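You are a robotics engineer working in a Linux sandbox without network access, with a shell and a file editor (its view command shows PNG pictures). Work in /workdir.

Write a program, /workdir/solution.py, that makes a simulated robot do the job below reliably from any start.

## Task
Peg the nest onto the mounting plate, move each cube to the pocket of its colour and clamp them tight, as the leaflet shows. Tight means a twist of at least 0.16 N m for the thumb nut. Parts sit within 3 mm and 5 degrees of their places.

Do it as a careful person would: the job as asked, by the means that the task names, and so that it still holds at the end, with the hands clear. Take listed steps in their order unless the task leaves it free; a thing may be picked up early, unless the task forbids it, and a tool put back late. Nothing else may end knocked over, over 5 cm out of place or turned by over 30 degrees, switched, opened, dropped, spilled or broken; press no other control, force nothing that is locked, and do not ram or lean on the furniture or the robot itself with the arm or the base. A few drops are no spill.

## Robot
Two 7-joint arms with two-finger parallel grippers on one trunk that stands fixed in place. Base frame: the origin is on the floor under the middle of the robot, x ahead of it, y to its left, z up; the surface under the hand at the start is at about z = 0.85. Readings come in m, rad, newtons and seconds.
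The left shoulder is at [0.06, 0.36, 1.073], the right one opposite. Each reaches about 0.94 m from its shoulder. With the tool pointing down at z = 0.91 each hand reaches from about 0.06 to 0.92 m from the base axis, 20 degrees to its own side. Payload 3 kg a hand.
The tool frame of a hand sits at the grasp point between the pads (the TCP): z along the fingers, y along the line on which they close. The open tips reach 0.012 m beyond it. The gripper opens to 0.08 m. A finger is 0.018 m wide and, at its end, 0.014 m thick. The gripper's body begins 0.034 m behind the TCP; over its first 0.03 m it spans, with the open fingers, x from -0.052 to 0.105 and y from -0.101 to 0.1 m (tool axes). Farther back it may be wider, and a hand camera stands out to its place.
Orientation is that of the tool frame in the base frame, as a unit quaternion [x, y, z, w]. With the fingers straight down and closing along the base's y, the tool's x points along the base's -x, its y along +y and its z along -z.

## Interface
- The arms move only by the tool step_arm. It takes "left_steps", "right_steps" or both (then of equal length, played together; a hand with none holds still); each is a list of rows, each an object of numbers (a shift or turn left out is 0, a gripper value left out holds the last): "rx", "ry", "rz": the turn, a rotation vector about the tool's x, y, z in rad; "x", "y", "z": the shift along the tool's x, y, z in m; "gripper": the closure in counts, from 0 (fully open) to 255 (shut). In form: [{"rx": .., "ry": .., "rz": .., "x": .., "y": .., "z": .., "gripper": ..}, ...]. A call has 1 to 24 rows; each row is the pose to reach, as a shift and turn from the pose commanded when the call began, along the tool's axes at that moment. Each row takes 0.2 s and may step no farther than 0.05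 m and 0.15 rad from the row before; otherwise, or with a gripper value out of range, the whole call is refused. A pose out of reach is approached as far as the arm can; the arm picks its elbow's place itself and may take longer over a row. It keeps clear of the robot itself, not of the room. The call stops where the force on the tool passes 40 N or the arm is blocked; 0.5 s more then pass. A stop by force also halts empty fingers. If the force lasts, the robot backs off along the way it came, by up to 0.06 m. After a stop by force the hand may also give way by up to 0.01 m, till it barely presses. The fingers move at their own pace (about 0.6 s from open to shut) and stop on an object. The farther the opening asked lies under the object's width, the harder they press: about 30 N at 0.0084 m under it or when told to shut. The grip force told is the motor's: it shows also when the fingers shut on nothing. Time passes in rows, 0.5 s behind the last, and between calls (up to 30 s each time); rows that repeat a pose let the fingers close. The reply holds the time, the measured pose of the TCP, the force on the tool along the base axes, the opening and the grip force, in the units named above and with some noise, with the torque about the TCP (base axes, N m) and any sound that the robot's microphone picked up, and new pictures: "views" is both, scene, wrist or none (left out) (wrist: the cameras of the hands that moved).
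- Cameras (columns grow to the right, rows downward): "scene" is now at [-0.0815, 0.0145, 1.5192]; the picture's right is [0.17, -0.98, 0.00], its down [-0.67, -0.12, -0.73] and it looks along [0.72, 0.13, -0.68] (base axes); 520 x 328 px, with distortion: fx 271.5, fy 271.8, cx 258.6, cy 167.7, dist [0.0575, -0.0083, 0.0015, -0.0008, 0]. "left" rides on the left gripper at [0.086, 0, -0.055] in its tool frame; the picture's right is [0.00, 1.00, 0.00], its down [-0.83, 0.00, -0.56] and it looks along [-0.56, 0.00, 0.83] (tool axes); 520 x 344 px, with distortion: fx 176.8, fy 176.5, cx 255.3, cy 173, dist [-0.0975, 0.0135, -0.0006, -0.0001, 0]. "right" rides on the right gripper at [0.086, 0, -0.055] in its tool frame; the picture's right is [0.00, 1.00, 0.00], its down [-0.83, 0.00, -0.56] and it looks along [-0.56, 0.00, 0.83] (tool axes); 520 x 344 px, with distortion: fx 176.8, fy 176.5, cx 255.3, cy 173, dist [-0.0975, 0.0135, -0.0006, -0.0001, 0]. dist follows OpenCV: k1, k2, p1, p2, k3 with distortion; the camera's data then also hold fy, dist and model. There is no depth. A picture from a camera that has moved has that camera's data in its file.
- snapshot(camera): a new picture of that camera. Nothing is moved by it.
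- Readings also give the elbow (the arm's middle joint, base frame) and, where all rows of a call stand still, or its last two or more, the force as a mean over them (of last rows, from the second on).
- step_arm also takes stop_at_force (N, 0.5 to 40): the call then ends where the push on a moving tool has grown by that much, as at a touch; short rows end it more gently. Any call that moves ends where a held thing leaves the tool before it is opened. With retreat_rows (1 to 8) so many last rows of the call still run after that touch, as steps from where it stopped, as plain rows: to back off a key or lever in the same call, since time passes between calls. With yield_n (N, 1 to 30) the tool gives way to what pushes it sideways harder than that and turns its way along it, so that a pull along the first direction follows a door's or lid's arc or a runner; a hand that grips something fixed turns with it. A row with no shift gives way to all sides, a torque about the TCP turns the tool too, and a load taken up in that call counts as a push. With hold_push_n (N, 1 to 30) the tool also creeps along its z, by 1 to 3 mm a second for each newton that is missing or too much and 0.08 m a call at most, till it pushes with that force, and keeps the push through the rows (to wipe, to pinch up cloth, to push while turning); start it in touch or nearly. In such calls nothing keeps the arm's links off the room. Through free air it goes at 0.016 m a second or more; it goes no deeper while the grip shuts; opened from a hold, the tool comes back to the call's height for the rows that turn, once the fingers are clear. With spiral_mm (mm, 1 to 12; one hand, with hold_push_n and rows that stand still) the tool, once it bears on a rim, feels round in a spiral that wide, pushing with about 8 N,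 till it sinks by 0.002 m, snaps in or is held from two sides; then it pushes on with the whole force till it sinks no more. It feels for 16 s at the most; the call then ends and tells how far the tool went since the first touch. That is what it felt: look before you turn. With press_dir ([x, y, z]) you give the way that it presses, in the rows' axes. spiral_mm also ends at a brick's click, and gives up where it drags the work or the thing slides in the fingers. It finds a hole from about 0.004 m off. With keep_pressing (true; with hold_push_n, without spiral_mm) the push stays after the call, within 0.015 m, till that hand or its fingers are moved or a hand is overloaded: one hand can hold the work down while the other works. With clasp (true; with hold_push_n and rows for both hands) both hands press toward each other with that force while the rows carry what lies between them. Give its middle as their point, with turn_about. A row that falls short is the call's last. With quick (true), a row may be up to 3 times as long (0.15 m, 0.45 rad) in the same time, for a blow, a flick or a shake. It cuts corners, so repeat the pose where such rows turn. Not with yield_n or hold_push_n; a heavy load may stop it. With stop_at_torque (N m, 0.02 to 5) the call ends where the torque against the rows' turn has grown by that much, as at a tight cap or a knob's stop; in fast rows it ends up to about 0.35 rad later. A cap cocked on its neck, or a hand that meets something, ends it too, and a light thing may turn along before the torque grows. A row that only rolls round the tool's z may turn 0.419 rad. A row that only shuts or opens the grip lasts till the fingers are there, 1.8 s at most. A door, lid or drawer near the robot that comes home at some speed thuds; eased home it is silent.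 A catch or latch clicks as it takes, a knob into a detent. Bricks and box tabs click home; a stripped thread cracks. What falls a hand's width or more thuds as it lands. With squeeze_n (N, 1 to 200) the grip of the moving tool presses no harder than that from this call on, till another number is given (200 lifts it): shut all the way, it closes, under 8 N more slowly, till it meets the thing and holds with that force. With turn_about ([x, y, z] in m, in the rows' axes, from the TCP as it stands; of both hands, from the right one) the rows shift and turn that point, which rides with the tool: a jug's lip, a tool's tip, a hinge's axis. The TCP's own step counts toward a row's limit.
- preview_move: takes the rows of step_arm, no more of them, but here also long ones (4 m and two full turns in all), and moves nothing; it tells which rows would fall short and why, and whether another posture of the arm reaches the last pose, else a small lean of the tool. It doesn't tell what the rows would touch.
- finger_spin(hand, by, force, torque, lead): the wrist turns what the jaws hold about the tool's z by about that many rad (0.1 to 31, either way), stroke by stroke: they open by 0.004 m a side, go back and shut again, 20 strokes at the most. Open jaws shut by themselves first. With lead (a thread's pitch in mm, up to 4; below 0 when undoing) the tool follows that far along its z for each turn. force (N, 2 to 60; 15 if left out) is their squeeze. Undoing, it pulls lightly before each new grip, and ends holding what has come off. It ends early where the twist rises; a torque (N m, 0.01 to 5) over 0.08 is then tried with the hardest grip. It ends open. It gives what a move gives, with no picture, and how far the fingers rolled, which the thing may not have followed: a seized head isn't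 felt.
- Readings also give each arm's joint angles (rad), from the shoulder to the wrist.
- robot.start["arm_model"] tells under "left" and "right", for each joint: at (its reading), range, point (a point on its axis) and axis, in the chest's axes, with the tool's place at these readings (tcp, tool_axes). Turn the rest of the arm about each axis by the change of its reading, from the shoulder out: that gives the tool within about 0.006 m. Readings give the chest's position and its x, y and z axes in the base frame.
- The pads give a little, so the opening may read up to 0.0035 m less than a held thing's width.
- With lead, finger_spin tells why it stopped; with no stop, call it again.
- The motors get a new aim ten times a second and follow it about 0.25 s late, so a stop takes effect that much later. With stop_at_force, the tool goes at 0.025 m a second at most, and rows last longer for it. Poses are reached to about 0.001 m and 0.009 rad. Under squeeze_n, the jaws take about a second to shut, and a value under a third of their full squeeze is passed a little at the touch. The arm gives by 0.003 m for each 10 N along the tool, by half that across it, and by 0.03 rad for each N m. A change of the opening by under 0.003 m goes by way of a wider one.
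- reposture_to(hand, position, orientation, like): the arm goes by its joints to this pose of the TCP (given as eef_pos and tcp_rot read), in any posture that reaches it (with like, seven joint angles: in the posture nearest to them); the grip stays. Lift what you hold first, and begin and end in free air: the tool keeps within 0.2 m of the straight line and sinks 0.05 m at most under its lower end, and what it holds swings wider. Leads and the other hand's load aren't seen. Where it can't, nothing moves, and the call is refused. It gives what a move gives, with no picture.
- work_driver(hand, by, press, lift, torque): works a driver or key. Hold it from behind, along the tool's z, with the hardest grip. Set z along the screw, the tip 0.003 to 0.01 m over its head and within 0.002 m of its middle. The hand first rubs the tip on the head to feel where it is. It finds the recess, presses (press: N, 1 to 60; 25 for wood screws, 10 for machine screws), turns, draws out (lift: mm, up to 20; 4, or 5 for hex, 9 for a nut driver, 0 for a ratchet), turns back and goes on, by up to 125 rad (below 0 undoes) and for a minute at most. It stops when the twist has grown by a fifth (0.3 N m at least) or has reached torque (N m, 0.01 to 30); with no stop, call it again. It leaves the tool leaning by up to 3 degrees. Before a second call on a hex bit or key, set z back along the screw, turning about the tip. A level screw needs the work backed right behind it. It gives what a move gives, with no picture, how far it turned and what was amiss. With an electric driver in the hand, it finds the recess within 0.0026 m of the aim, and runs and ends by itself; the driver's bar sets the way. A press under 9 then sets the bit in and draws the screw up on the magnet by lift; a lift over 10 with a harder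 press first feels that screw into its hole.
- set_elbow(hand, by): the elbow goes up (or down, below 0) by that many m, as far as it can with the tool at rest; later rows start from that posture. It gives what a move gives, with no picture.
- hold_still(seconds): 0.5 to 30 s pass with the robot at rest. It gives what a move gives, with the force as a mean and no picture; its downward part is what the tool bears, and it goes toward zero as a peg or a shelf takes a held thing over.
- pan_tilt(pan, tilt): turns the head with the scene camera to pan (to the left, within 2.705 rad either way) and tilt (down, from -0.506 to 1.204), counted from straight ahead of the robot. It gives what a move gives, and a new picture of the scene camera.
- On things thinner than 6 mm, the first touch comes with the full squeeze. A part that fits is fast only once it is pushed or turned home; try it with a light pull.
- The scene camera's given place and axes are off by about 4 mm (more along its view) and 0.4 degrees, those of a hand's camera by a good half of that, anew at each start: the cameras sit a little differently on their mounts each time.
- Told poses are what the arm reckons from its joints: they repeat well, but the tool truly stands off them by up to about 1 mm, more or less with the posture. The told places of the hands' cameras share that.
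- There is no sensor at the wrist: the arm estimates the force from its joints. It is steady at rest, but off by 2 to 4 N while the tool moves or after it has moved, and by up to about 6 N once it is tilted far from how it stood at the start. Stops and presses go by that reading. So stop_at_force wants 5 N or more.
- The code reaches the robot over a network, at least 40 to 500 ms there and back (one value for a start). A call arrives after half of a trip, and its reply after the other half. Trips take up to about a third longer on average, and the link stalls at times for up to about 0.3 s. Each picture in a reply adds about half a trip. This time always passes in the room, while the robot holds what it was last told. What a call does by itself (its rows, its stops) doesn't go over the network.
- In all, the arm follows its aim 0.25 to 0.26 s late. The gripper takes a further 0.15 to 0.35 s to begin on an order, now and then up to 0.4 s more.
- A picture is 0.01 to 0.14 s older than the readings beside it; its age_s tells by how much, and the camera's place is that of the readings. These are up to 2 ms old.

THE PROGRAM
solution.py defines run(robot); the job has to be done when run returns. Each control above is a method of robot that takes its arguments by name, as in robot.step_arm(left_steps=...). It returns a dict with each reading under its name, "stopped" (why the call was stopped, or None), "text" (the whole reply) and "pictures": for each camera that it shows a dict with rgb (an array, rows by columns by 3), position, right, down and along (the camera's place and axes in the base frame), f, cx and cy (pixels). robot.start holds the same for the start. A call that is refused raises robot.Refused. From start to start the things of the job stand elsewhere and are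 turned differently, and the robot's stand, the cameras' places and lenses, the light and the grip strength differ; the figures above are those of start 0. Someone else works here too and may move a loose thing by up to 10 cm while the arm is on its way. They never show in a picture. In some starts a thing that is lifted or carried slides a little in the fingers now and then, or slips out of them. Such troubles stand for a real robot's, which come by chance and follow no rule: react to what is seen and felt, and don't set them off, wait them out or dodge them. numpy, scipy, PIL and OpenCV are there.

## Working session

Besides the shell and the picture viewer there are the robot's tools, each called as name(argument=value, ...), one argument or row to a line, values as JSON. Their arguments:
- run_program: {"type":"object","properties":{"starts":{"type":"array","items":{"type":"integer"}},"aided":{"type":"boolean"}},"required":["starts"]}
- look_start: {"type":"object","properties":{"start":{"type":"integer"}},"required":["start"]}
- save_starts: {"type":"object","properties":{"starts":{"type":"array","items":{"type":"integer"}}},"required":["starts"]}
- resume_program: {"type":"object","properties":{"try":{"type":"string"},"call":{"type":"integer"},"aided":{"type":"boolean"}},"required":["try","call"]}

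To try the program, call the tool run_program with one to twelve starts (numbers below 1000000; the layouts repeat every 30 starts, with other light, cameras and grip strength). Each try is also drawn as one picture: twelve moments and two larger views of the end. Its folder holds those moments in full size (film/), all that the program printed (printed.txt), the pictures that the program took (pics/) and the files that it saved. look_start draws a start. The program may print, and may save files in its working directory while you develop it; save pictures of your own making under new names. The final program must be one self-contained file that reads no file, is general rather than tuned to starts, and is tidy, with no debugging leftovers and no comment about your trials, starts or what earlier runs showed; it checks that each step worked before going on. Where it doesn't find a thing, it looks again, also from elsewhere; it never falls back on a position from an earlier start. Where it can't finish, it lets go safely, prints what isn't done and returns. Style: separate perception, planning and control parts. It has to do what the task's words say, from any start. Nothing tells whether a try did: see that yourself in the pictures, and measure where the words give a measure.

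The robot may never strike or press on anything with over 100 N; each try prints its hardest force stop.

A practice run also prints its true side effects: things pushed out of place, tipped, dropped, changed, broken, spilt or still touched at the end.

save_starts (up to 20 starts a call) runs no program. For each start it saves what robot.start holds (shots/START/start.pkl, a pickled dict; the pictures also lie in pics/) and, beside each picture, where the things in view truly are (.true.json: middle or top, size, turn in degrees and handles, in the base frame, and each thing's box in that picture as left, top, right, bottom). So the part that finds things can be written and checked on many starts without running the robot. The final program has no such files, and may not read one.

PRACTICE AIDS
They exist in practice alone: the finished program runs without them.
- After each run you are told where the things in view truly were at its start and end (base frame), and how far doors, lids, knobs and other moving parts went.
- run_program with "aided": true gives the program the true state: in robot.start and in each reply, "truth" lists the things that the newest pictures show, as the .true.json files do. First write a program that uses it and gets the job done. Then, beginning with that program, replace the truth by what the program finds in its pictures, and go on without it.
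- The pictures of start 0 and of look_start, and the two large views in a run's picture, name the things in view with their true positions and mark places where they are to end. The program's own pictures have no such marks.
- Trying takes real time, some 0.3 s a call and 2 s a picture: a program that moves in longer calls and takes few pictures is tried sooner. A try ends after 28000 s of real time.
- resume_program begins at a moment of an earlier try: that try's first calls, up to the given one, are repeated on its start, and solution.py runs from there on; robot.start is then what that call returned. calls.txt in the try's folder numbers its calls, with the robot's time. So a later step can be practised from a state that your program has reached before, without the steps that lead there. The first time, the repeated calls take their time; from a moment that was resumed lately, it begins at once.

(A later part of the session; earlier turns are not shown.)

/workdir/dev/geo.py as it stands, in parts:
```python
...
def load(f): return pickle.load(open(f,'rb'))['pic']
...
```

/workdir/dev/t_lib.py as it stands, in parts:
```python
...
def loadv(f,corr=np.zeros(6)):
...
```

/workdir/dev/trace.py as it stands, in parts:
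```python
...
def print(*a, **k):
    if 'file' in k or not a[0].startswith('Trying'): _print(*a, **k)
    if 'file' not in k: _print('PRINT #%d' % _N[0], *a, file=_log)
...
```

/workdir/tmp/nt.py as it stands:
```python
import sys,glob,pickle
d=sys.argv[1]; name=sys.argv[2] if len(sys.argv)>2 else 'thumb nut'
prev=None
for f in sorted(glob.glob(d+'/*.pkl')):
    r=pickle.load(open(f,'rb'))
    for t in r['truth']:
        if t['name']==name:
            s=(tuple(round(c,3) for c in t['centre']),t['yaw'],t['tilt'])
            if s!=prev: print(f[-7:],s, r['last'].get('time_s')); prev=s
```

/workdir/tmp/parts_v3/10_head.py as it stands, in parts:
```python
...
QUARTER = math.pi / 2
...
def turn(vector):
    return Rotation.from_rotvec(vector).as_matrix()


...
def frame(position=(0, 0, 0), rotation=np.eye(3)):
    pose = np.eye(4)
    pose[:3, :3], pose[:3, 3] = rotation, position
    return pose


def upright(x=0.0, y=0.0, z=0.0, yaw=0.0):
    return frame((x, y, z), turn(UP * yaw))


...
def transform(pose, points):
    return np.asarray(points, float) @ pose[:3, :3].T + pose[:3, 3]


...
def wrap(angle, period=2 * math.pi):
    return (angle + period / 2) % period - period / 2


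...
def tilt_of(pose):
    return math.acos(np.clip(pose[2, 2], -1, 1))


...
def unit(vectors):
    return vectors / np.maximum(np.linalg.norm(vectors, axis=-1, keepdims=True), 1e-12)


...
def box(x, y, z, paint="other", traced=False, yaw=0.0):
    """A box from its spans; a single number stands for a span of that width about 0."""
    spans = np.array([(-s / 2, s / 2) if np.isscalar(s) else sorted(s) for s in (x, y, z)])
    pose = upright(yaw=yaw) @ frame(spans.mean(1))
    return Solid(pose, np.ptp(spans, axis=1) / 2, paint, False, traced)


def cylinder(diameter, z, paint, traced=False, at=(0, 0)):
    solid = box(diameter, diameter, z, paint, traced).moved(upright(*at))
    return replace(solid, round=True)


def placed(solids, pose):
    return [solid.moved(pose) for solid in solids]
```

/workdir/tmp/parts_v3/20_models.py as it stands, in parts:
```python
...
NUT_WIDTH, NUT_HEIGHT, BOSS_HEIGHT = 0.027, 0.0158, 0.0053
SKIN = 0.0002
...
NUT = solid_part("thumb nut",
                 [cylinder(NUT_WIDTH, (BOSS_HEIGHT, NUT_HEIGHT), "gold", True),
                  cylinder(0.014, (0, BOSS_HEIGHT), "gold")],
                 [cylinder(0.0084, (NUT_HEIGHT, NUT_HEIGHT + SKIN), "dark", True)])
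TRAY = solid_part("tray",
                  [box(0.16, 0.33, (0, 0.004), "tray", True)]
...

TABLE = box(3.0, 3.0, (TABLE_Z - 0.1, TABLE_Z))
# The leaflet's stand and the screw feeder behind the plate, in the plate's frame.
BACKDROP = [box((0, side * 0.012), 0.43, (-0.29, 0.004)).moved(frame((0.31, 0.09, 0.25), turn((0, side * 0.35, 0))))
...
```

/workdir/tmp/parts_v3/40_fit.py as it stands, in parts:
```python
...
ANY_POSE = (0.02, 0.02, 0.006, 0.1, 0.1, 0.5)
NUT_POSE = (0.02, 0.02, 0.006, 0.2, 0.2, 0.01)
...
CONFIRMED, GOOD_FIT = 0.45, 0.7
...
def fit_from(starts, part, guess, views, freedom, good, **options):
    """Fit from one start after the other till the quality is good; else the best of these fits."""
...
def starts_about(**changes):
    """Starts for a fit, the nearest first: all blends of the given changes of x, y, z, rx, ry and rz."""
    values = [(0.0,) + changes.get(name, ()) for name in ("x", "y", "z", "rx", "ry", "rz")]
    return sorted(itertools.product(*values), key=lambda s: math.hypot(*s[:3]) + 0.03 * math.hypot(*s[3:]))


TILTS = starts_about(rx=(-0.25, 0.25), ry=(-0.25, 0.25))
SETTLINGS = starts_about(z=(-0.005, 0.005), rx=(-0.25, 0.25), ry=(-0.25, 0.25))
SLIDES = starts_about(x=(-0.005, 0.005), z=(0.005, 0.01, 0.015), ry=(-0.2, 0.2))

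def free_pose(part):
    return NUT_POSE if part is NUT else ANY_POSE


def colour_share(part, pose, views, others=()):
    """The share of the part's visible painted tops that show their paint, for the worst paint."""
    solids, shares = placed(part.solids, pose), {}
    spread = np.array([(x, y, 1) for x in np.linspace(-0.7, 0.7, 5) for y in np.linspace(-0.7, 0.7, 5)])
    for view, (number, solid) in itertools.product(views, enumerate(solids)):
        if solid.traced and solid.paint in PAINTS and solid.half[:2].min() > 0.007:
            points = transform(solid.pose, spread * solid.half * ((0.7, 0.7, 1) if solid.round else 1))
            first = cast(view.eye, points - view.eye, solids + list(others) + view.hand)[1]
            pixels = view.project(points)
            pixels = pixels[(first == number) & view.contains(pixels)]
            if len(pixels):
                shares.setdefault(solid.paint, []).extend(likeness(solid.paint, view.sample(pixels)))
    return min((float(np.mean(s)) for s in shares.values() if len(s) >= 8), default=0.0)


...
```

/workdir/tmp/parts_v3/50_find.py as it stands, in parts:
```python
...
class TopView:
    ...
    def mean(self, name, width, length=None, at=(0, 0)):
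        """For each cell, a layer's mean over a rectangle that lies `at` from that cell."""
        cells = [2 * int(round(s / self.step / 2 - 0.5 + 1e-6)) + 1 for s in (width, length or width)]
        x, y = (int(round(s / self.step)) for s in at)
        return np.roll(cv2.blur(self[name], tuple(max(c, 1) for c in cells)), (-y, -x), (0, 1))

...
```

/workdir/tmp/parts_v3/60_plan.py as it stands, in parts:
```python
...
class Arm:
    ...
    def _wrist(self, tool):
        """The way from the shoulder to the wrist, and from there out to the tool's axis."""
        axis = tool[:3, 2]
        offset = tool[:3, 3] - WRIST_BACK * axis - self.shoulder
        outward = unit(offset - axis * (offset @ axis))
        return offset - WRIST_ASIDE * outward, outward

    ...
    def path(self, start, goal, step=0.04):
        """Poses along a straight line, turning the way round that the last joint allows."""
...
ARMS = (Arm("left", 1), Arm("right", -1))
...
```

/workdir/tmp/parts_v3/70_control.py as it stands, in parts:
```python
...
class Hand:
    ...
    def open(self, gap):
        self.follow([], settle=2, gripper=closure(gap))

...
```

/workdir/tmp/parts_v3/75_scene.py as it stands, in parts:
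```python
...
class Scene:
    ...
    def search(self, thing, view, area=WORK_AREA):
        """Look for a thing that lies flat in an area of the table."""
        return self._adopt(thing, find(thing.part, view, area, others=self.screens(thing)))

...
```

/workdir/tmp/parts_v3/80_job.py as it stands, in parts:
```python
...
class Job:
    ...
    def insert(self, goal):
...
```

View /workdir/tmp/a.png

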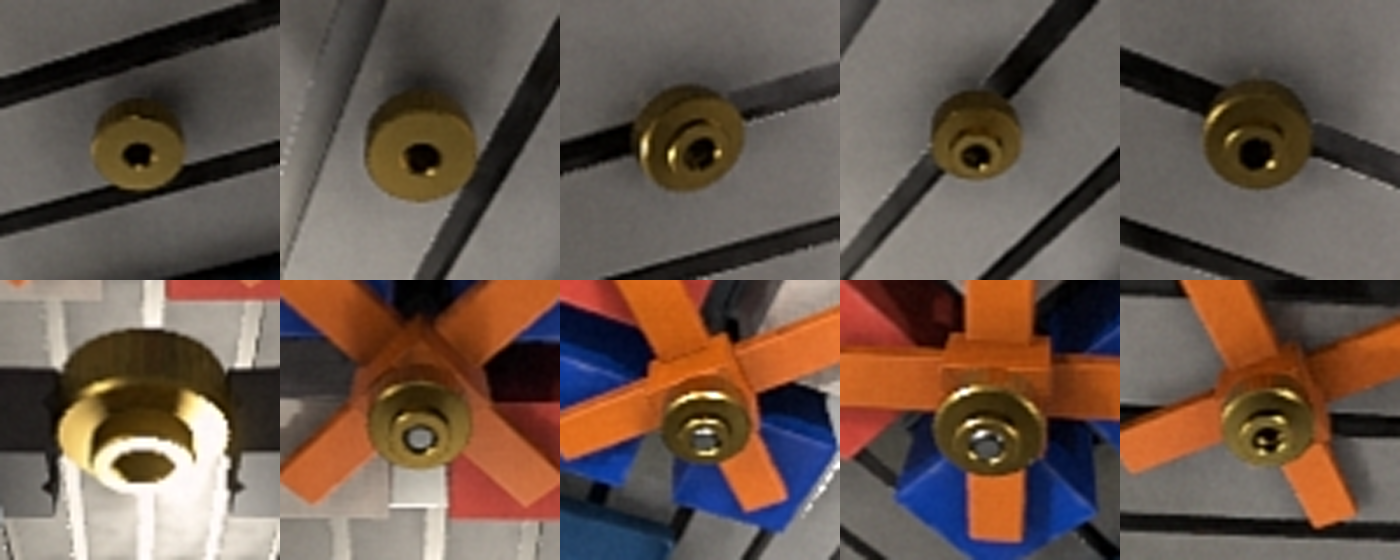

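```bash
cd /workdir && ls dev; cat dev/x2.py | head -60; head -5 runs/028_start118/calls.txt; grep -n . runs/028_start118/calls.txt | sed -n 138,143p; python3 dev/lg.py 028_start95 37 47 | cut -c1-200 | grep -v nofind; python3 tmp/nt.py runs/028_start95 'cube nest';  python3 tmp/nt.py runs/028_start106 'cube nest'; python3 dev/lg.py 028_start106 39 41 | cut -c1-200; python3 dev/lg.py 028_start116 86 96 | cut -c1-200
```

```text
ba.py
ba2.py
build.sh
e1.py
e2.py
e3.py
e4.py
e5.py
geo.py
lg.py
lib0.py
mo.py
parts
show.py
t_lib.py
t_plan.py
t_survey.py
t_two.py
trace.py
tw.py
x1.py
x2.py

def _x(robot):
    h = min((Hand(robot, a) for a in ARMS), key=lambda h: h.pose[2, 3])
    def nut():
        h.look(); return [(t['centre'][2], t['yaw']) for t in _truth[0] if 'nut' in t['name']]
    h.shut()
    for _ in range(3):
        if h.gap < 0.0267: break
        h.open(0.04); h.glide_to(h.aim @ upright(yaw=0.13)); h.shut()
    L('Q start', h.side, h.twist, h.gap, h.reply[h.side + '_grasp_force'], h.reply[h.side + '_joint angles'][6], h.pose[:3, 3], nut(), [(t['name'], t['centre'], t['tilt']) for t in _truth[0] if 'leaf' not in t['name'] and 'tilt' in t and t['tilt']])
    def go(d, n, every=2):
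        o = []
        for i in range(n):
            h.follow([h.aim @ upright(yaw=d)], 0)
            o.append('%.2f' % h.twist + (' %s' % nut() if i % every == every - 1 else ''))
        L('Q', ' '.join(o))
    go(-0.01, 5, 5)
    go(-0.14, 12, 1)
    go(0.14, 4, 4)
    go(0.06, 32, 2)
_run = _x
1 2.4 s step_arm
2 4.8 s step_arm
3 5.3 s snapshot
4 7.3 s step_arm
5 7.8 s snapshot
138:138 351.4 s step_arm
139:139 353.7 s step_arm
140:140 359.4 s step_arm
141:141 359.8 s snapshot
142:142 364.1 s step_arm
143:143 364.7 s snapshot
#37 step L 5r t86.6 [0.6605 0.272 0.9738] F [0.2 -0.3 1.9] Tz 0.09 gap 0.0499 0.1
#38 step L 13r feel t89.9 [0.6605 0.2715 0.9287] F [-0.6 -0.5 3.3] Tz 0.15 gap 0.0499 0.0
#39 step L 1r g255 t91.5 [0.6605 0.2713 0.9288] F [1.2 0.3 1.7] Tz 0.11 gap 0.0119 33.2
#40 step L 15r t94.4 [0.6255 0.0934 0.9893] F [0.8 -0.3 1.4] Tz 0.1 gap 0.0 26.0 stopped in row 11 (left hand): the held thing left the tool; the commanded pose is now the measured one
PRINT #40 Trying again: the left hand did not arrive (stopped in row 11 (left hand): the held thing left the tool; the commanded pose is now the measured one)
#41 step L 4r t96.0 [0.6253 0.0949 0.9897] F [2.3 1.0 2.1] Tz 0.15 gap 0.0 25.9
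#42 step L 6r t98.0 [0.6251 0.0949 1.0491] F [1.3 0.2 0.2] Tz 0.16 gap 0.0 25.8
#43 step L 7r g0 t100.2 [0.5981 0.1732 1.0439] F [-1.9 -0.1 1.7] Tz 0.04 gap 0.0795 0.0
#44 snap L
   fit nest (0.6481 0.2137 0.8624 y0.6 t2.2) d [0. 0. 0.] q 0.96/1.00 n214 found v1 err [ 1.7 0.3 -1.1] dyaw -0.4 tt 2
#45 step L 8r g96 t107.5 [0.6546 0.2369 0.9735] F [-0.3 0.0 2.2] Tz 0.02 gap 0.0496 0.0
#46 snap L
   fit nest (0.6463 0.2125 0.8639 y0.8 t1.9) d [-1.8 -1.2 1.5] q 0.91/1.00 n271 any v1 err [ 0. -1.1 0.4] dyaw -0.2 tt 2
   fit thumb nut (0.6418 0.1759 0.8494 y0.2 t4.6) d [-2. 1.5 -0.1] q 0.14/0.00 n88 v1 err [-0.6 1.2 -0.7] dyaw -2.8 tt 2
#47 step L 12r g96 t111.4 [0.6467 0.2182 0.9993] F [1.6 0.1 2.0] Tz 0.24 gap 0.0496 0.0
003.pkl ((0.66, 0.273, 0.905), -90.0, 0) 5.3
044.pkl ((0.646, 0.215, 0.906), -89.0, 2) 100.2
054.pkl ((0.614, 0.048, 0.956), -90.0, 0) 124.3
059.pkl ((0.614, 0.049, 0.907), -90.0, 0) 134.1
106.pkl ((0.615, 0.049, 0.907), -90.0, 0) 240.1
167.pkl ((0.614, 0.049, 0.907), -90.0, 0) 380.2
213.pkl ((0.615, 0.048, 0.907), -90.0, 0) 603.9
003.pkl ((0.66, 0.173, 0.905), -90.0, 0) 7.7
044.pkl ((0.661, 0.172, 0.905), -90.0, 0) 110.5
054.pkl ((0.616, -0.051, 0.956), -90.0, 0) 135.1
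059.pkl ((0.615, -0.051, 0.907), -90.0, 0) 146.2
222.pkl ((0.615, -0.052, 0.907), -90.0, 0) 672.7
#39 step L 1r g255 t101.8 [0.6611 0.1725 0.9283] F [0.0 -0.1 0.1] Tz 0.1 gap 0.0117 42.4
#40 step L 15r t104.0 [0.6474 0.1053 0.9883] F [-1.0 -1.0 -0.7] Tz 0.03 gap 0.0 30.6 stopped in row 7 (left hand): the held thing left the tool; the commanded pose is now the measured 
PRINT #40 Trying again: the left hand did not arrive (stopped in row 7 (left hand): the held thing left the tool; the commanded pose is now the measured one)
#41 step L 4r t105.8 [0.6484 0.1078 0.9885] F [0.7 -0.5 -0.7] Tz 0.05 gap 0.0 30.4
#86 step R 4r g0 t193.5 [ 0.8952 -0.1536 0.9429] F [3.1 -0.6 1.4] Tz 0.05 gap 0.0796 0.1
#87 snap R
   fit blue cube (0.9586 -0.1433 0.8495 y0.8 t0.0) d [-0.5 -0.4 0.1] q 0.85/1.00 n133 v1 err [ 0.6 -1.3 -0.5] dyaw -0.2 tt 0
   fit blue cube (0.9596 -0.1423 0.8493 y0.6 t1.6) d [ 1. 1. -0.2] q 0.90/1.00 n241 any multi v2 err [ 1.2 -0.8 -0.8] dyaw -0.4 tt 0
   fit blue cube (0.9596 -0.1423 0.8493 y0.7 t1.6) d [-0. 0. -0.] q 0.91/1.00 n133 inplace v1 err [ 1.1 -0.8 -0.8] dyaw -0.3 tt 0
PICK blue cube (0.9596 -0.1423 0.8493 y0.6 t0.0) right lean 0.87 settle [0. 0. 0.] open 0.080 cost 21.3 [-0.0105  0.      0.046 ]
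#88 step R 5r g0 t195.8 [ 0.8949 -0.144 0.9418] F [2.4 0.5 -0.6] Tz 0.12 gap 0.0796 0.1
#89 step R 5r t197.4 [ 0.9147 -0.1425 0.9238] F [2.4 0.4 -0.9] Tz 0.13 gap 0.0796 0.1
#90 step R 12r feel t200.4 [ 0.9508 -0.1424 0.9075] F [3.5 0.5 -1.1] Tz -0.04 gap 0.0796 0.1 the right forearm leant on something up to 31 N
#91 step R 7r t202.5 [ 0.8931 -0.1429 0.9301] F [3.8 -0.9 2.3] Tz 0.41 gap 0.0796 0.0 the right forearm leant on something up to 29 N
PRINT #91 Trying again: the fingers met something beside the blue cube
#92 step R 21r g0 t207.7 [ 0.8853 -0.2019 0.9874] F [0.5 -2.1 0.4] Tz 0.21 gap 0.0796 0.1
#93 step R 4r g0 t209.1 [ 0.8851 -0.205 0.9907] F [0.8 0.0 -1.1] Tz 0.2 gap 0.0796 0.0
#94 snap R
   fit blue cube (0.9608 -0.1416 0.8477 y-0.1 t0.0) d [ 1.1 0.7 -1.6] q 0.84/1.00 n126 v1 err [ 2.8 0.4 -2.3] dyaw -1.1 tt 0
   fit white cube (0.7281 -0.1275 0.8506 y0.1 t0.0) d [-3.1 3.7 -0.1] q 0.07/0.77 n100 v1 err [-22.9 -8.5 0.6] dyaw -1.9 tt 0
   fit white cube (0.7509 -0.1203 0.8506 y2.6 t0.0) d [0. 0. 0.] q 0.93/1.00 n135 found v1 err [-0.1 -1.3 0.6] dyaw 0.6 tt 0
#95 step R 21r g0 t214.4 [ 0.8934 -0.1446 0.9438] F [4.3 -2.5 0.7] Tz 0.33 gap 0.0796 0.0
#96 step R 4r g0 t215.9 [ 0.8944 -0.1423 0.9415] F [4.4 -2.6 1.5] Tz 0.34 gap 0.0796 0.0
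```

```bash
cd /workdir && python3 - <<'E'
import pickle,numpy as np
s=pickle.load(open('shots/0/start.pkl','rb'))
m=s['arm_model']
for k in m:
    print(k)
    v=m[k]
    if isinstance(v,dict):
        for a,b in v.items():
            if isinstance(b,list) and b and isinstance(b[0],dict):
                for j in b: print('  ',j)
            else: print(' ',a,b)
    else: print(v)
E
```

```text
left
  at [0.07837, -0.53966, 0.08482, 2.50874, 0.04712, 1.16989, 0.13142]
  range [[-2.86234, 2.86234], [-1.72788, 1.72788], [-2.86234, 2.86234], [0.10472, 3.03687], [-2.86234, 2.86234], [-0.57596, 3.12414], [-3.64774, 2.07694]]
  point [[0.06, 0.36, 0.0], [0.06, 0.36, 0.0], [-0.1019, 0.3727, 0.2711], [-0.0321, 0.3602, 0.3133], [0.3498, 0.3053, 0.2399], [0.3498, 0.3053, 0.2399], [0.4371, 0.2936, 0.133]]
  axis [[0.0, 0.0, -1.0], [0.0784, 0.9969, 0.0], [0.5123, -0.0403, -0.8579], [0.1505, 0.9877, 0.0435], [-0.9131, 0.122, 0.389], [0.1325, 0.9912, 0.0001], [-0.0013, 0.0001, 1.0]]
  slides [False, False, False, False, False, False, False]
  tcp [0.4373, 0.2936, 0.033]
  tool_axes [[-1.0, 0.0014, -0.0013], [0.0014, 1.0, -0.0001], [0.0013, -0.0001, -1.0]]
right
  at [0.26843, 0.10001, 0.08762, 1.87204, -0.00942, 1.16972, 0.35936]
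  range [[-2.86234, 2.86234], [-1.72788, 1.72788], [-2.86234, 2.86234], [0.10472, 3.03687], [-2.86234, 2.86234], [-0.57596, 3.12414], [-3.64774, 2.07694]]
  point [[0.06, -0.36, 0.0], [0.06, -0.36, 0.0], [0.0904, -0.3516, 0.3144], [0.1674, -0.323, 0.3062], [0.5287, -0.188, 0.2323], [0.5287, -0.188, 0.2323], [0.6111, -0.1571, 0.1253]]
  axis [[0.0, 0.0, 1.0], [-0.2653, 0.9642, 0.0], [0.0963, 0.0265, 0.995], [-0.3482, 0.9374, 0.0087], [0.8619, 0.3238, -0.3903], [-0.3517, 0.9361, 0.0], [0.0001, 0.0001, -1.0]]
  slides [False, False, False, False, False, False, False]
  tcp [0.6111, -0.1571, 0.0253]
  tool_axes [[-1.0, 0.0, -0.0001], [0.0, 1.0, 0.0001], [0.0001, 0.0001, -1.0]]
```

```bash
cd /workdir && grep -l "leant" runs/*/log.txt; grep -h "leant" runs/*/log.txt | sed 's/.*gap//' | sort | uniq -c | head; cat > tmp/fk.py <<'E'
import sys; sys.path.insert(0,'/workdir/dev')
from t_lib import *
S=pickle.load(open('/workdir/shots/0/start.pkl','rb'))['arm_model']
def fk(side,q):
    m=S[side]; T=frame((0,0,1.0729)); P=[];A=[]
    for p,a,q0,qi in zip(m['point'],m['axis'],m['at'],q):
        P.append(transform(T,p)); A.append(T[:3,:3]@np.array(a))
        T=T@frame(p)@frame(rotation=turn(unit(np.array(a))*(qi-q0)))@frame(-np.array(p))
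    return np.array(P),np.array(A),T@frame(m['tcp'],np.array(m['tool_axes']).T)
if __name__=='__main__':
  np.set_printoptions(precision=3)
  for f in ['087','094','097']:
    try: v=loadv(f'/workdir/runs/028_start116/{f}.pkl')
    except Exception as e: continue
    q=v.last['right_joint angles']; P,A,T=fk('right',q)
    print(f,q,'\n elbow',P[3],'wrist',P[5],'j5',A[4],'j6',A[5],'tool',T[:3,3],v.tool[:3,3],T[:3,2])
    off,out=ARMS[1]._wrist(v.tool); print(' model wrist',off+ARMS[1].shoulder,'j6',np.cross(v.tool[:3,2],out))
E
python3 tmp/fk.py; python3 tmp/nt.py runs/028_start116 'white cube' | head -3; python3 dev/lg.py 028_start116 96 104 | cut -c1-200; ls runs/028_start116/film | head -20
```

```text
runs/028_start116/log.txt
      1  0.0496 19.7 the right forearm leant on something, up to 18 N
      1  0.0496 19.9 the right forearm leant on something, up to 18 N
      1  0.0796 0.0 the right forearm leant on something, up to 29 N
      1  0.0796 0.1 the right forearm leant on something, up to 16 N
      1  0.0796 0.1 the right forearm leant on something, up to 31 N
003.pkl ((0.731, -0.13, 0.875), -91.0, 0) 6.5
094.pkl ((0.751, -0.119, 0.875), -88.0, 0) 209.1
103.pkl ((0.761, -0.109, 0.875), -90.0, 0) 228.8
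#96 step R 4r g0 t215.9 [ 0.8944 -0.1423 0.9415] F [4.4 -2.6 1.5] Tz 0.34 gap 0.0796 0.0
#97 snap R
   fit blue cube (0.9590 -0.1432 0.8492 y1.2 t0.0) d [-1.8 -1.7 1.5] q 0.80/1.00 n140 v1 err [ 0.9 -1.2 -0.8] dyaw 0.2 tt 0
   fit blue cube (0.9600 -0.1422 0.8493 y0.7 t1.6) d [1. 1. 0.1] q 0.84/1.00 n266 any multi v2 err [ 1.5 -0.7 -0.7] dyaw -0.3 tt 0
   fit blue cube (0.9599 -0.1423 0.8493 y0.9 t1.6) d [-0. -0.1 -0. ] q 0.90/1.00 n140 inplace v1 err [ 1.4 -0.8 -0.8] dyaw -0.1 tt 0
PICK blue cube (0.9600 -0.1422 0.8493 y0.7 t0.0) right lean 0.87 settle [0. 0. 0.] open 0.080 cost 21.9 [-0.0105  0.      0.046 ]
#98 step R 4r g0 t218.0 [ 0.8945 -0.1425 0.9424] F [3.6 -2.8 1.3] Tz 0.37 gap 0.0796 0.1
#99 step R 5r t219.6 [ 0.9151 -0.1429 0.9238] F [3.8 -2.1 0.3] Tz 0.27 gap 0.0796 0.1
#100 step R 12r feel t222.6 [ 0.9511 -0.143 0.9017] F [3.0 -0.1 0.4] Tz 0.24 gap 0.0796 0.1 the right forearm leant on something up to 16 N
#101 step R 1r g255 t224.5 [ 0.9511 -0.1422 0.9031] F [4.0 -1.1 -0.2] Tz 0.18 gap 0.0496 19.9 the right forearm leant on something up to 18 N
#102 step R 17r t228.8 [ 0.7766 -0.2284 0.9286] F [4.6 0.6 -1.4] Tz -0.01 gap 0.0496 19.7 the right forearm leant on something up to 18 N
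#103 snap R
   fit blue cube (0.7834 -0.2326 0.8764 y-25.3 t0.5) d [-0.4 -0.1 1.7] q 0.93/1.00 n78 inhand multi v1 err [ 0.5 -0.5 -0.6] dyaw -0.3 tt 1
#104 step R 4r feel t230.5 [ 0.7789 -0.2281 0.9102] F [3.7 0.4 -1.0] Tz 0.07 gap 0.0496 20.0
00_0s.png
01_33s.png
02_57s.png
03_80s.png
04_112s.png
05_143s.png
06_182s.png
07_229s.png
08_284s.png
09_359s.png
10_488s.png
11_633s.pngTraceback (most recent call last):
  File "/workdir/tmp/fk.py", line 2, in <module>
    from t_lib import *
  File "/workdir/dev/t_lib.py", line 5, in <module>
    from _parts import *
  File "/workdir/tmp/_parts.py", line 19, in <module>
    from scipy.optimize import least_squares
    from ._optimize import *
    from scipy.linalg import cholesky, issymmetric, LinAlgError
    from ._cythonized_array_utils import *
  File "scipy/linalg/_cythonized_array_utils.pyx", line 11, in init scipy.linalg._cythonized_array_utils
    from scipy._lib._array_api import (Array, array_namespace, is_lazy_array,
                                       is_numpy, is_marray, xp_result_device,
                                       xp_size, xp_result_type)
    from scipy._lib.array_api_compat import (
    ...<11 lines>...
    )
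    from numpy import *  # noqa: F403  # pyright: ignore[reportWildcardImportFromLibrary]
    ^^^^^^^^^^^^^^^^^^^
  File "<frozen importlib._bootstrap>", line 1418, in _handle_fromlist
  File "<frozen importlib._bootstrap>", line 1420, in _handle_fromlist
    import numpy.testing as testing
    from ._private import extbuild
    import pathlib
    from ._local import *
    import ntpath
  File "<frozen importlib._bootstrap>", line 1360, in _find_and_load
  File "<frozen importlib._bootstrap>", line 1331, in _find_and_load_unlocked
  File "<frozen importlib._bootstrap>", line 935, in _load_unlocked
  File "<frozen importlib._bootstrap>", line 1176, in exec_module
  File "<frozen ntpath>", line 172, in <module>
  File "/workdir/tmp/nt.py", line 2, in <module>
    d=sys.argv[1]; name=sys.argv[2] if len(sys.argv)>2 else 'thumb nut'
      ~~~~~~~~^^^
IndexError: list index out of range
```

```bash
cd /workdir && mv tmp/nt.py dev/tl.py; rm -rf tmp/__pycache__/nt*; mv tmp/fk.py dev/fk.py; python3 dev/fk.py
```

```text
087 [0.096, 0.935, 0.133, 1.248, -1.07, 0.182, -2.089] 
 elbow [ 0.36  -0.32   1.195] wrist [ 0.714 -0.241  1.044] j5 [ 0.798  0.203 -0.568] j6 [-0.59   0.458 -0.665] tool [ 0.896 -0.154  0.943] [ 0.895 -0.154  0.943] [ 0.762  0.043 -0.647]
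 model wrist [ 0.686 -0.195  1.014] j6 [ 0.269 -0.929  0.254]
094 [0.038, 0.958, 0.279, 0.913, -0.246, 1.004, -0.777] 
 elbow [ 0.363 -0.326  1.19 ] wrist [ 0.746 -0.241  1.163] j5 [ 0.929  0.253 -0.271] j6 [-0.266  0.964 -0.009] tool [ 0.885 -0.205  0.99 ] [ 0.885 -0.205  0.991] [ 0.28   0.068 -0.957]
 model wrist [ 0.744 -0.234  1.163] j6 [ 0.183 -0.983 -0.014]
097 [0.127, 0.941, 0.12, 1.227, -1.126, 0.229, -1.976] 
 elbow [ 0.36  -0.312  1.193] wrist [ 0.714 -0.226  1.047] j5 [ 0.802  0.216 -0.557] j6 [-0.594  0.391 -0.703] tool [ 0.895 -0.144  0.941] [ 0.894 -0.142  0.942] [ 0.766  0.007 -0.643]
 model wrist [ 0.685 -0.183  1.013] j6 [ 0.287 -0.9    0.328]
```

```bash
cd /workdir && cat > dev/tw2.py <<'E'
import sys,re,numpy as np
for d in sys.argv[1:]:
    L=open(d+'/log.txt').read().split('\n'); segs=[]; on=False
    for i,l in enumerate(L):
        if l.startswith('#') and 'finger_spin' in l:
            if not on: segs.append([])
            on=True; segs[-1]=[]
        elif on and l.startswith('#') and 'snapshot' in l: on=False
        elif on and l.startswith('#') and '1 rows' in l[:60] and ' 1 rows' in l.replace("'"," "):
            m=re.search(r'T \[\S+ \S+ (\S+)\] gap (\S+) (\S+)',L[i+1]); segs[-1].append((' g255' in l,*map(float,m.groups())))
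    for s in segs:
        k=[i for i,x in enumerate(s) if x[0]]
        if not k: continue
        k=k[0]; idle=np.mean([x[1] for x in s[:k]]); t=np.array([x[1] for x in s[k+1:]])-idle; g=np.array([x[2] for x in s[k+1:]])
        print(d[-8:],'grip %.0f idle %.2f sd %.2f mean %.2f top3rd %.2f'%(s[-1][3],idle,np.std([x[1] for x in s[:k]]),t.mean(),np.sort(t)[-len(t)//3:].mean()),' '.join('%d'%round((x-0.026)*1e4) for x in g))
E
python3 dev/tw2.py runs/028_*
```

```text
(no output)
```

```bash
cd /workdir && grep -A14 'finger_spin' runs/028_start105/log.txt | sed -n 5,22p | cut -c1-200
```

```text
#197 finger_spin {'hand': 'left', 'by': 31, 'force': 25, 'torque': 0.25, 'lead': 1.25}
      t556.4 [0.6643 0.099  0.9586] F [0.5, -0.5, -0.4] T [0.07, -0.02, 0.07] gap 0.0423 0.1 fingers rolled: 2.74 | strokes: 3 | stopped: the twist at the wrist rose to the torque asked for
#198 step_arm {'left_steps': "24 rows, last {'rx': -0.0128, 'ry': 0.0048, 'rz': 2.9729}"}
      t561.7 [0.6644 0.0992 0.9585] F [0.0, 0.6, -0.6] T [-0.1, -0.02, -0.02] gap 0.0423 0.2 
#199 step_arm {'left_steps': "6 rows, last {'rx': -0.0002, 'ry': -0.0009, 'rz': -0.4138}"}
      t563.5 [0.6646 0.0988 0.9583] F [0.4, 0.6, 0.0] T [-0.18, 0.0, 0.08] gap 0.0423 0.1 
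         off [ 0.3 -0.2 -0.3] [-0.1  -0.13 -0.21]
#200 step_arm {'left_steps': "1 rows, last {'rz': 0.03}"}
      t564.2 [0.6646 0.0988 0.9584] F [0.5, 1.2, -0.1] T [-0.21, -0.03, 0.04] gap 0.0423 0.1 
         off [0.  0.  0.1] [-0.    0.    0.21]
#201 step_arm {'left_steps': "1 rows, last {'rz': 0.03}"}
      t565.0 [0.6646 0.0988 0.9583] F [1.0, 1.0, -0.8] T [-0.19, 0.03, 0.06] gap 0.0423 0.1 
         off [0. 0. 0.] [-0.   0.   0.1]
#202 step_arm {'left_steps': "1 rows, last {'rz': 0.03}"}
      t565.8 [0.6646 0.0989 0.9583] F [0.9, 0.1, -0.7] T [-0.07, 0.01, 0.07] gap 0.0423 0.1 
--
#252 finger_spin {'hand': 'left', 'by': 31, 'force': 25, 'torque': 0.25, 'lead': 1.25}
      t629.1 [0.6649 0.0983 0.9578] F [0.5, -1.0, -1.0] T [0.17, 0.12, -0.02] gap 0.0423 0.1 fingers rolled: 0.297 | strokes: 2 | stopped: the twist at the wrist rose to the torque asked for
```

```bash
cd /workdir && sed -i "s/ and '1 rows' in l\[:60\] and ' 1 rows' in l.replace(\"'\",\" \")/ and re.search(r'[^0-9]1 rows',l)/" dev/tw2.py && python3 dev/tw2.py runs/028_*
```

```text
start102 grip 44 idle 0.07 sd 0.06 mean 0.33 top3rd 0.54 4 7 10 10 10 10 7 4 1 1 4 7 10 10 10 10 10 7 1 1 1 4 7 10
start105 grip 28 idle 0.06 sd 0.02 mean 0.16 top3rd 0.32 13 14 13 12 9 5 3 3 3 7 10 12 13 13 13 10 7 3 3 5 9 10 13 13 13 10 9 5 3 3 7 10
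start105 grip 28 idle -0.03 sd 0.02 mean 0.18 top3rd 0.32 10 13 14 13 12 9 5 3 3 7 10 12 13 13 12 10 7 3 3 5 9 10 13 14 13 10 9 5 3 3 7 10
start105 grip 28 idle -0.06 sd 0.02 mean 0.17 top3rd 0.33 12 14 16 14 13 10 7 4 4 8 10 13 14 16 13 12 8 5 4 7 10 12 14 14 14 13 10 7 4 4 8 12
start106 grip 43 idle -0.12 sd 0.04 mean 0.37 top3rd 0.63 12 12 12 8 5 3 1 3 5 8 12 12 12 10 6 5 1 1 5 8 10 12 12 10 8 5 3 1 3 5 8 12
start107 grip 41 idle -0.08 sd 0.08 mean 0.31 top3rd 0.53 4 4 4 4 8 12 12 12 12 8 4 0 4 4 8 12 12 12 12 8 4 4 4 4 4 8 12
start110 grip 33 idle -0.13 sd 0.02 mean 0.27 top3rd 0.46 9 13 13 13 13 9 9 6 2 2 9 9 13 13 13 13 9 6 2 2 6 9 13 13 13 13 9 9 2 2 6 9
start110 grip 33 idle -0.10 sd 0.06 mean 0.25 top3rd 0.41 13 13 9 6 2 6 9 9 13 13 13 13 9 6 2 2 6 9 13 13 13 13 13 9 6 2 6 9 13
start112 grip 42 idle -0.12 sd 0.03 mean 0.37 top3rd 0.60 11 9 7 2 0 2 5 9 11 11 11 9 9 5 0 2 2 7 9 11 11 11 9 7 2 0 0 5 9
start114 grip 41 idle 0.17 sd 0.04 mean 0.26 top3rd 0.52 1 1 1 1 1 1 3 7 9 10 12 10 10 7 3 1 1 4 8 10 10 12 10 8 5 3 1 3 7 9
start116 grip 19 idle 0.16 sd 0.06 mean 0.11 top3rd 0.25 12 8 4 4 8 12 12 16 16 14 12 10 6 4 6 10 12 14 16 16 14 12 8 4 4 8 12
start117 grip 23 idle -0.07 sd 0.04 mean 0.16 top3rd 0.31 15 13 10 7 4 7 10 13 15 15 15 13 13 10 4 4 10 13 13 15 15 15 13 10 7 4 7 10 13
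_start93 grip 23 idle -0.09 sd 0.05 mean 0.17 top3rd 0.33 16 13 10 4 4 7 13 13 16 16 16 13 10 7 4 7 10 13 16 16 16 13 13 10 4 4 10 13
_start95 grip 33 idle 0.10 sd 0.05 mean 0.27 top3rd 0.46 1 7 10 10 13 13 10 10 7 1 1 4 7 10 13 13 13 10 7 4 1 4 7 10
```

```bash
cd /workdir && python3 - <<'E'
import re
def sub(f,a,b,n=1):
    s=open(f).read(); assert s.count(a)>=1,(f,a); open(f,'w').write(s.replace(a,b) if n==0 else s.replace(a,b,n))
f='dev/parts/20_models.py'
sub(f,'''                  cylinder(0.014, (0, BOSS_HEIGHT), "gold")],
                 [cylinder(0.0084, (NUT_HEIGHT, NUT_HEIGHT + SKIN), "dark", True)])
''','''                  cylinder(0.014, (0, BOSS_HEIGHT), "gold", True)],
                 [cylinder(0.0084, (z, z + SKIN), "dark", True) for z in (-SKIN, NUT_HEIGHT)], QUARTER / 4)
''')
sub(f,'''
TABLE = box(3.0''','''
# A nut that has tumbled rests in another stance; these are its poses in the frames of those stances.
UPTURNED = frame((0, 0, NUT_HEIGHT), turn((math.pi, 0, 0)))
ON_RIM = frame((-(NUT_HEIGHT + BOSS_HEIGHT) / 2, 0, NUT_WIDTH / 2), turn((0, QUARTER, 0)))
UPTURNED_NUT, NUT_ON_RIM = (replace(NUT, solids=placed(NUT.solids, pose), hull=placed(NUT.hull, pose))
                            for pose in (UPTURNED, ON_RIM))
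NUTS = (NUT, UPTURNED_NUT, NUT_ON_RIM)


def stances(part):
    return NUTS if part in NUTS else (part,)


TABLE = box(3.0''')
f='dev/parts/40_fit.py'
sub(f,'''TILTS = starts_about(rx=(-0.25, 0.25), ry=(-0.25, 0.25))
''','''HEADINGS = starts_about(rz=tuple(wrap(np.arange(1, 12) * math.pi / 6)))
''')
sub(f,'''def free_pose(part):
    return NUT_POSE if part is NUT else ANY_POSE
''','''def fit_freely(parts, guess, views, **options):
    """The best fit among the stances of a part, which may also lie higher, lower or tilted."""
    matches = [fit_from(HEADINGS if part is NUT_ON_RIM else SETTLINGS, part, guess, views,
                        NUT_POSE if part in (NUT, UPTURNED_NUT) else ANY_POSE, GOOD_FIT, **options) for part in parts]
    return max(matches, key=lambda match: match.quality)
''')
sub(f,'((0.7, 0.7, 1) if solid.round else 1)','((0.8, 0.8, 1) if solid.round else 1)')
E
cat > dev/t_nut.py <<'E'
import sys; sys.path.insert(0,'/workdir/dev')
from t_lib import *
import re
from multiprocessing import Pool
def cases(d):
    L=open(d+'/log.txt').read().split('\n'); corr={}; snaps=[]; out=[]
    for l in L:
        m=re.match(r"#(\d+) snapshot \{'camera': '(\w+)'",l)
        if m: snaps.append((int(m.group(1)),m.group(2)))
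        if l.startswith('   calib'): corr[snaps[-1][1]]=np.array([float(x) for x in re.search(r'\[(.*?)\]',l).group(1).split()])
        if l.startswith('   fit thumb nut') and 'any multi v2' in l or l.startswith('   fit thumb nut') and 'any v2' in l:
            p=[float(x) for x in re.search(r'\((\S+) (\S+) (\S+) y',l).groups()]
            out.append((d,[s[0] for s in snaps[-2:]],corr[snaps[-1][1]],p))
    return out
def one(c):
    d,ns,corr,p=c
    vs=[loadv(f'{d}/{n:03d}.pkl',corr) for n in ns]
    t=[t for t in vs[-1].truth if t['name']=='thumb nut']
    t0=time.time(); r=[]
    for part in NUTS:
        m=fit_freely([part],upright(*p),vs); r.append(m)
    best=int(np.argmax([m.quality for m in r])); tt=t[0]['tilt'] if t else -1
    want=0 if tt<60 else 1 if tt>120 else 2
    return '%s %s tt%3d z%.3f '%(d[5:],ns[-1],tt,t[0]['centre'][2] if t else 0)+' | '.join('%.2f*%.2f z%.4f t%2.0f'%(m.support,m.colour,m.pose[2,3],math.degrees(tilt_of(m.pose))) for m in r)+' margin %.2f %.1fs'%(r[want].quality-max(m.quality for i,m in enumerate(r) if i!=want),time.time()-t0)+(' WRONG' if best!=want else '')
if __name__=='__main__':
    cs=[c for d in sys.argv[1:] for c in cases(d)]
    with Pool(os.cpu_count()) as P:
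        for s in P.imap(one,cs): print(s)
E
nproc; OMP_NUM_THREADS=1 python3 dev/t_nut.py runs/028_* runs/020_* > tmp/o.txt; wc -l tmp/o.txt; sort -t'n' -k2 tmp/o.txt >/dev/null; awk '{for(i=1;i<=NF;i++) if($i=="margin") print $(i+1), $0}' tmp/o.txt | sort -n | head -32 | cut -d' ' -f2-
```

```text
2
98 tmp/o.txt
028_start118 310 tt180 z0.878 0.36*0.74 z0.8533 t16 | 0.31*0.34 z0.8610 t18 | 0.36*0.61 z0.8552 t 1 margin -0.16 3.7s WRONG
028_start118 190 tt180 z0.878 0.40*0.91 z0.8637 t 3 | 0.34*0.71 z0.8623 t18 | 0.31*0.89 z0.8555 t 5 margin -0.12 4.0s WRONG
028_start118 236 tt180 z0.878 0.44*0.94 z0.8650 t 4 | 0.48*0.78 z0.8659 t 2 | 0.32*0.81 z0.8575 t 1 margin -0.03 4.5s WRONG
028_start118 388 tt180 z0.878 0.11*0.01 z0.9432 t15 | 0.12*0.00 z0.9375 t13 | 0.15*0.00 z0.9430 t 0 margin -0.00 3.7s WRONG
028_start118 440 tt180 z0.878 0.11*0.00 z0.9437 t 7 | 0.11*0.00 z0.9420 t 8 | 0.22*0.00 z0.9543 t 5 margin -0.00 3.9s WRONG
028_start118 210 tt180 z0.878 0.22*0.00 z0.9410 t13 | 0.23*0.00 z0.9450 t 2 | 0.20*0.00 z0.9398 t 1 margin 0.00 4.0s WRONG
028_start118 260 tt180 z0.878 0.22*0.00 z0.8567 t23 | 0.17*0.00 z0.8549 t 8 | 0.16*0.00 z0.8613 t 5 margin 0.00 3.7s WRONG
028_start118 284 tt180 z0.878 0.17*0.00 z0.9252 t12 | 0.18*0.00 z0.9271 t10 | 0.16*0.00 z0.9172 t 2 margin 0.00 5.5s
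028_start118 336 tt180 z0.878 0.15*0.00 z0.9362 t17 | 0.19*0.00 z0.9250 t14 | 0.14*0.00 z0.9359 t 6 margin 0.00 3.5s WRONG
028_start118 372 tt180 z0.878 0.14*0.00 z0.9187 t21 | 0.15*0.00 z0.9238 t 9 | 0.15*0.00 z0.9273 t 2 margin 0.00 4.2s WRONG
028_start118 380 tt180 z0.878 0.06*0.00 z0.9472 t 3 | 0.09*0.00 z0.9470 t 7 | 0.21*0.00 z0.9462 t 1 margin 0.00 3.8s WRONG
028_start118 424 tt180 z0.878 0.22*0.00 z0.9412 t13 | 0.27*0.00 z0.9316 t10 | 0.24*0.00 z0.9400 t 6 margin 0.00 3.8s WRONG
028_start118 432 tt180 z0.878 0.10*0.00 z0.9237 t19 | 0.15*0.00 z0.9318 t12 | 0.14*0.00 z0.9141 t 4 margin 0.00 3.8s WRONG
028_start118 164 tt180 z0.949 0.41*0.91 z0.9370 t 4 | 0.50*0.78 z0.9397 t 2 | 0.31*0.90 z0.9390 t 1 margin 0.02 3.7s
028_start118 180 tt180 z0.878 0.34*0.95 z0.8640 t 3 | 0.51*0.82 z0.8692 t 5 | 0.29*0.97 z0.8612 t 2 margin 0.09 3.9s
028_start118 145 tt180 z0.858 0.78*0.97 z0.8449 t 4 | 0.87*1.00 z0.8498 t 1 | 0.48*1.00 z0.8422 t 6 margin 0.10 0.8s
020_start70 190 tt  0 z0.949 0.42*1.00 z0.9391 t 8 | 0.33*0.91 z0.9492 t 4 | 0.28*0.79 z0.9400 t 0 margin 0.11 5.6s
020_start61 193 tt  0 z0.949 0.47*0.97 z0.9405 t 7 | 0.36*0.91 z0.9493 t 4 | 0.34*0.80 z0.9484 t 1 margin 0.13 5.3s
020_start83 249 tt  0 z0.949 0.50*0.97 z0.9414 t 5 | 0.39*0.90 z0.9460 t38 | 0.38*0.86 z0.9390 t 1 margin 0.13 3.6s
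028_start110 219 tt  0 z0.949 0.46*1.00 z0.9414 t 3 | 0.36*0.90 z0.9514 t 4 | 0.34*0.82 z0.9443 t 2 margin 0.14 5.0s
028_start114 210 tt  0 z0.949 0.41*0.98 z0.9396 t 7 | 0.33*0.78 z0.9473 t 8 | 0.28*0.83 z0.9421 t 9 margin 0.14 3.7s
020_start64 147 tt  0 z0.957 0.44*1.00 z0.9469 t 6 | 0.30*0.95 z0.9543 t20 | 0.31*0.89 z0.9515 t 3 margin 0.15 5.1s
020_start64 167 tt  0 z0.949 0.44*1.00 z0.9401 t 3 | 0.32*0.94 z0.9481 t 2 | 0.32*0.79 z0.9438 t 1 margin 0.15 4.7s
020_start83 229 tt  0 z0.949 0.48*0.95 z0.9412 t 5 | 0.39*0.78 z0.9523 t 8 | 0.37*0.82 z0.9457 t 7 margin 0.15 3.9s
020_start83 233 tt  0 z0.949 0.51*0.96 z0.9413 t 5 | 0.38*0.89 z0.9496 t28 | 0.34*0.88 z0.9414 t 4 margin 0.15 3.5s
028_start106 224 tt  0 z0.949 0.47*0.99 z0.9400 t 6 | 0.37*0.84 z0.9492 t23 | 0.32*0.85 z0.9439 t 4 margin 0.15 3.5s
028_start110 163 tt  0 z0.957 0.48*0.99 z0.9468 t 4 | 0.34*0.95 z0.9555 t17 | 0.34*0.91 z0.9532 t 4 margin 0.15 3.7s
028_start110 215 tt  0 z0.949 0.47*1.00 z0.9404 t 5 | 0.36*0.88 z0.9512 t 4 | 0.30*0.84 z0.9401 t10 margin 0.15 3.8s
028_start102 218 tt  0 z0.949 0.45*0.99 z0.9400 t 6 | 0.36*0.80 z0.9477 t 4 | 0.34*0.85 z0.9415 t 4 margin 0.16 3.3s
028_start105 248 tt  0 z0.949 0.45*1.00 z0.9409 t 5 | 0.32*0.89 z0.9504 t 6 | 0.27*0.86 z0.9429 t 1 margin 0.16 3.2s
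028_start107 225 tt  0 z0.949 0.45*1.00 z0.9403 t 6 | 0.34*0.85 z0.9465 t 6 | 0.32*0.82 z0.9368 t 3 margin 0.16 3.8s
028_start110 266 tt  0 z0.949 0.47*1.00 z0.9402 t 3 | 0.35*0.90 z0.9496 t 5 | 0.30*0.86 z0.9437 t 0 margin 0.16 3.6s
```

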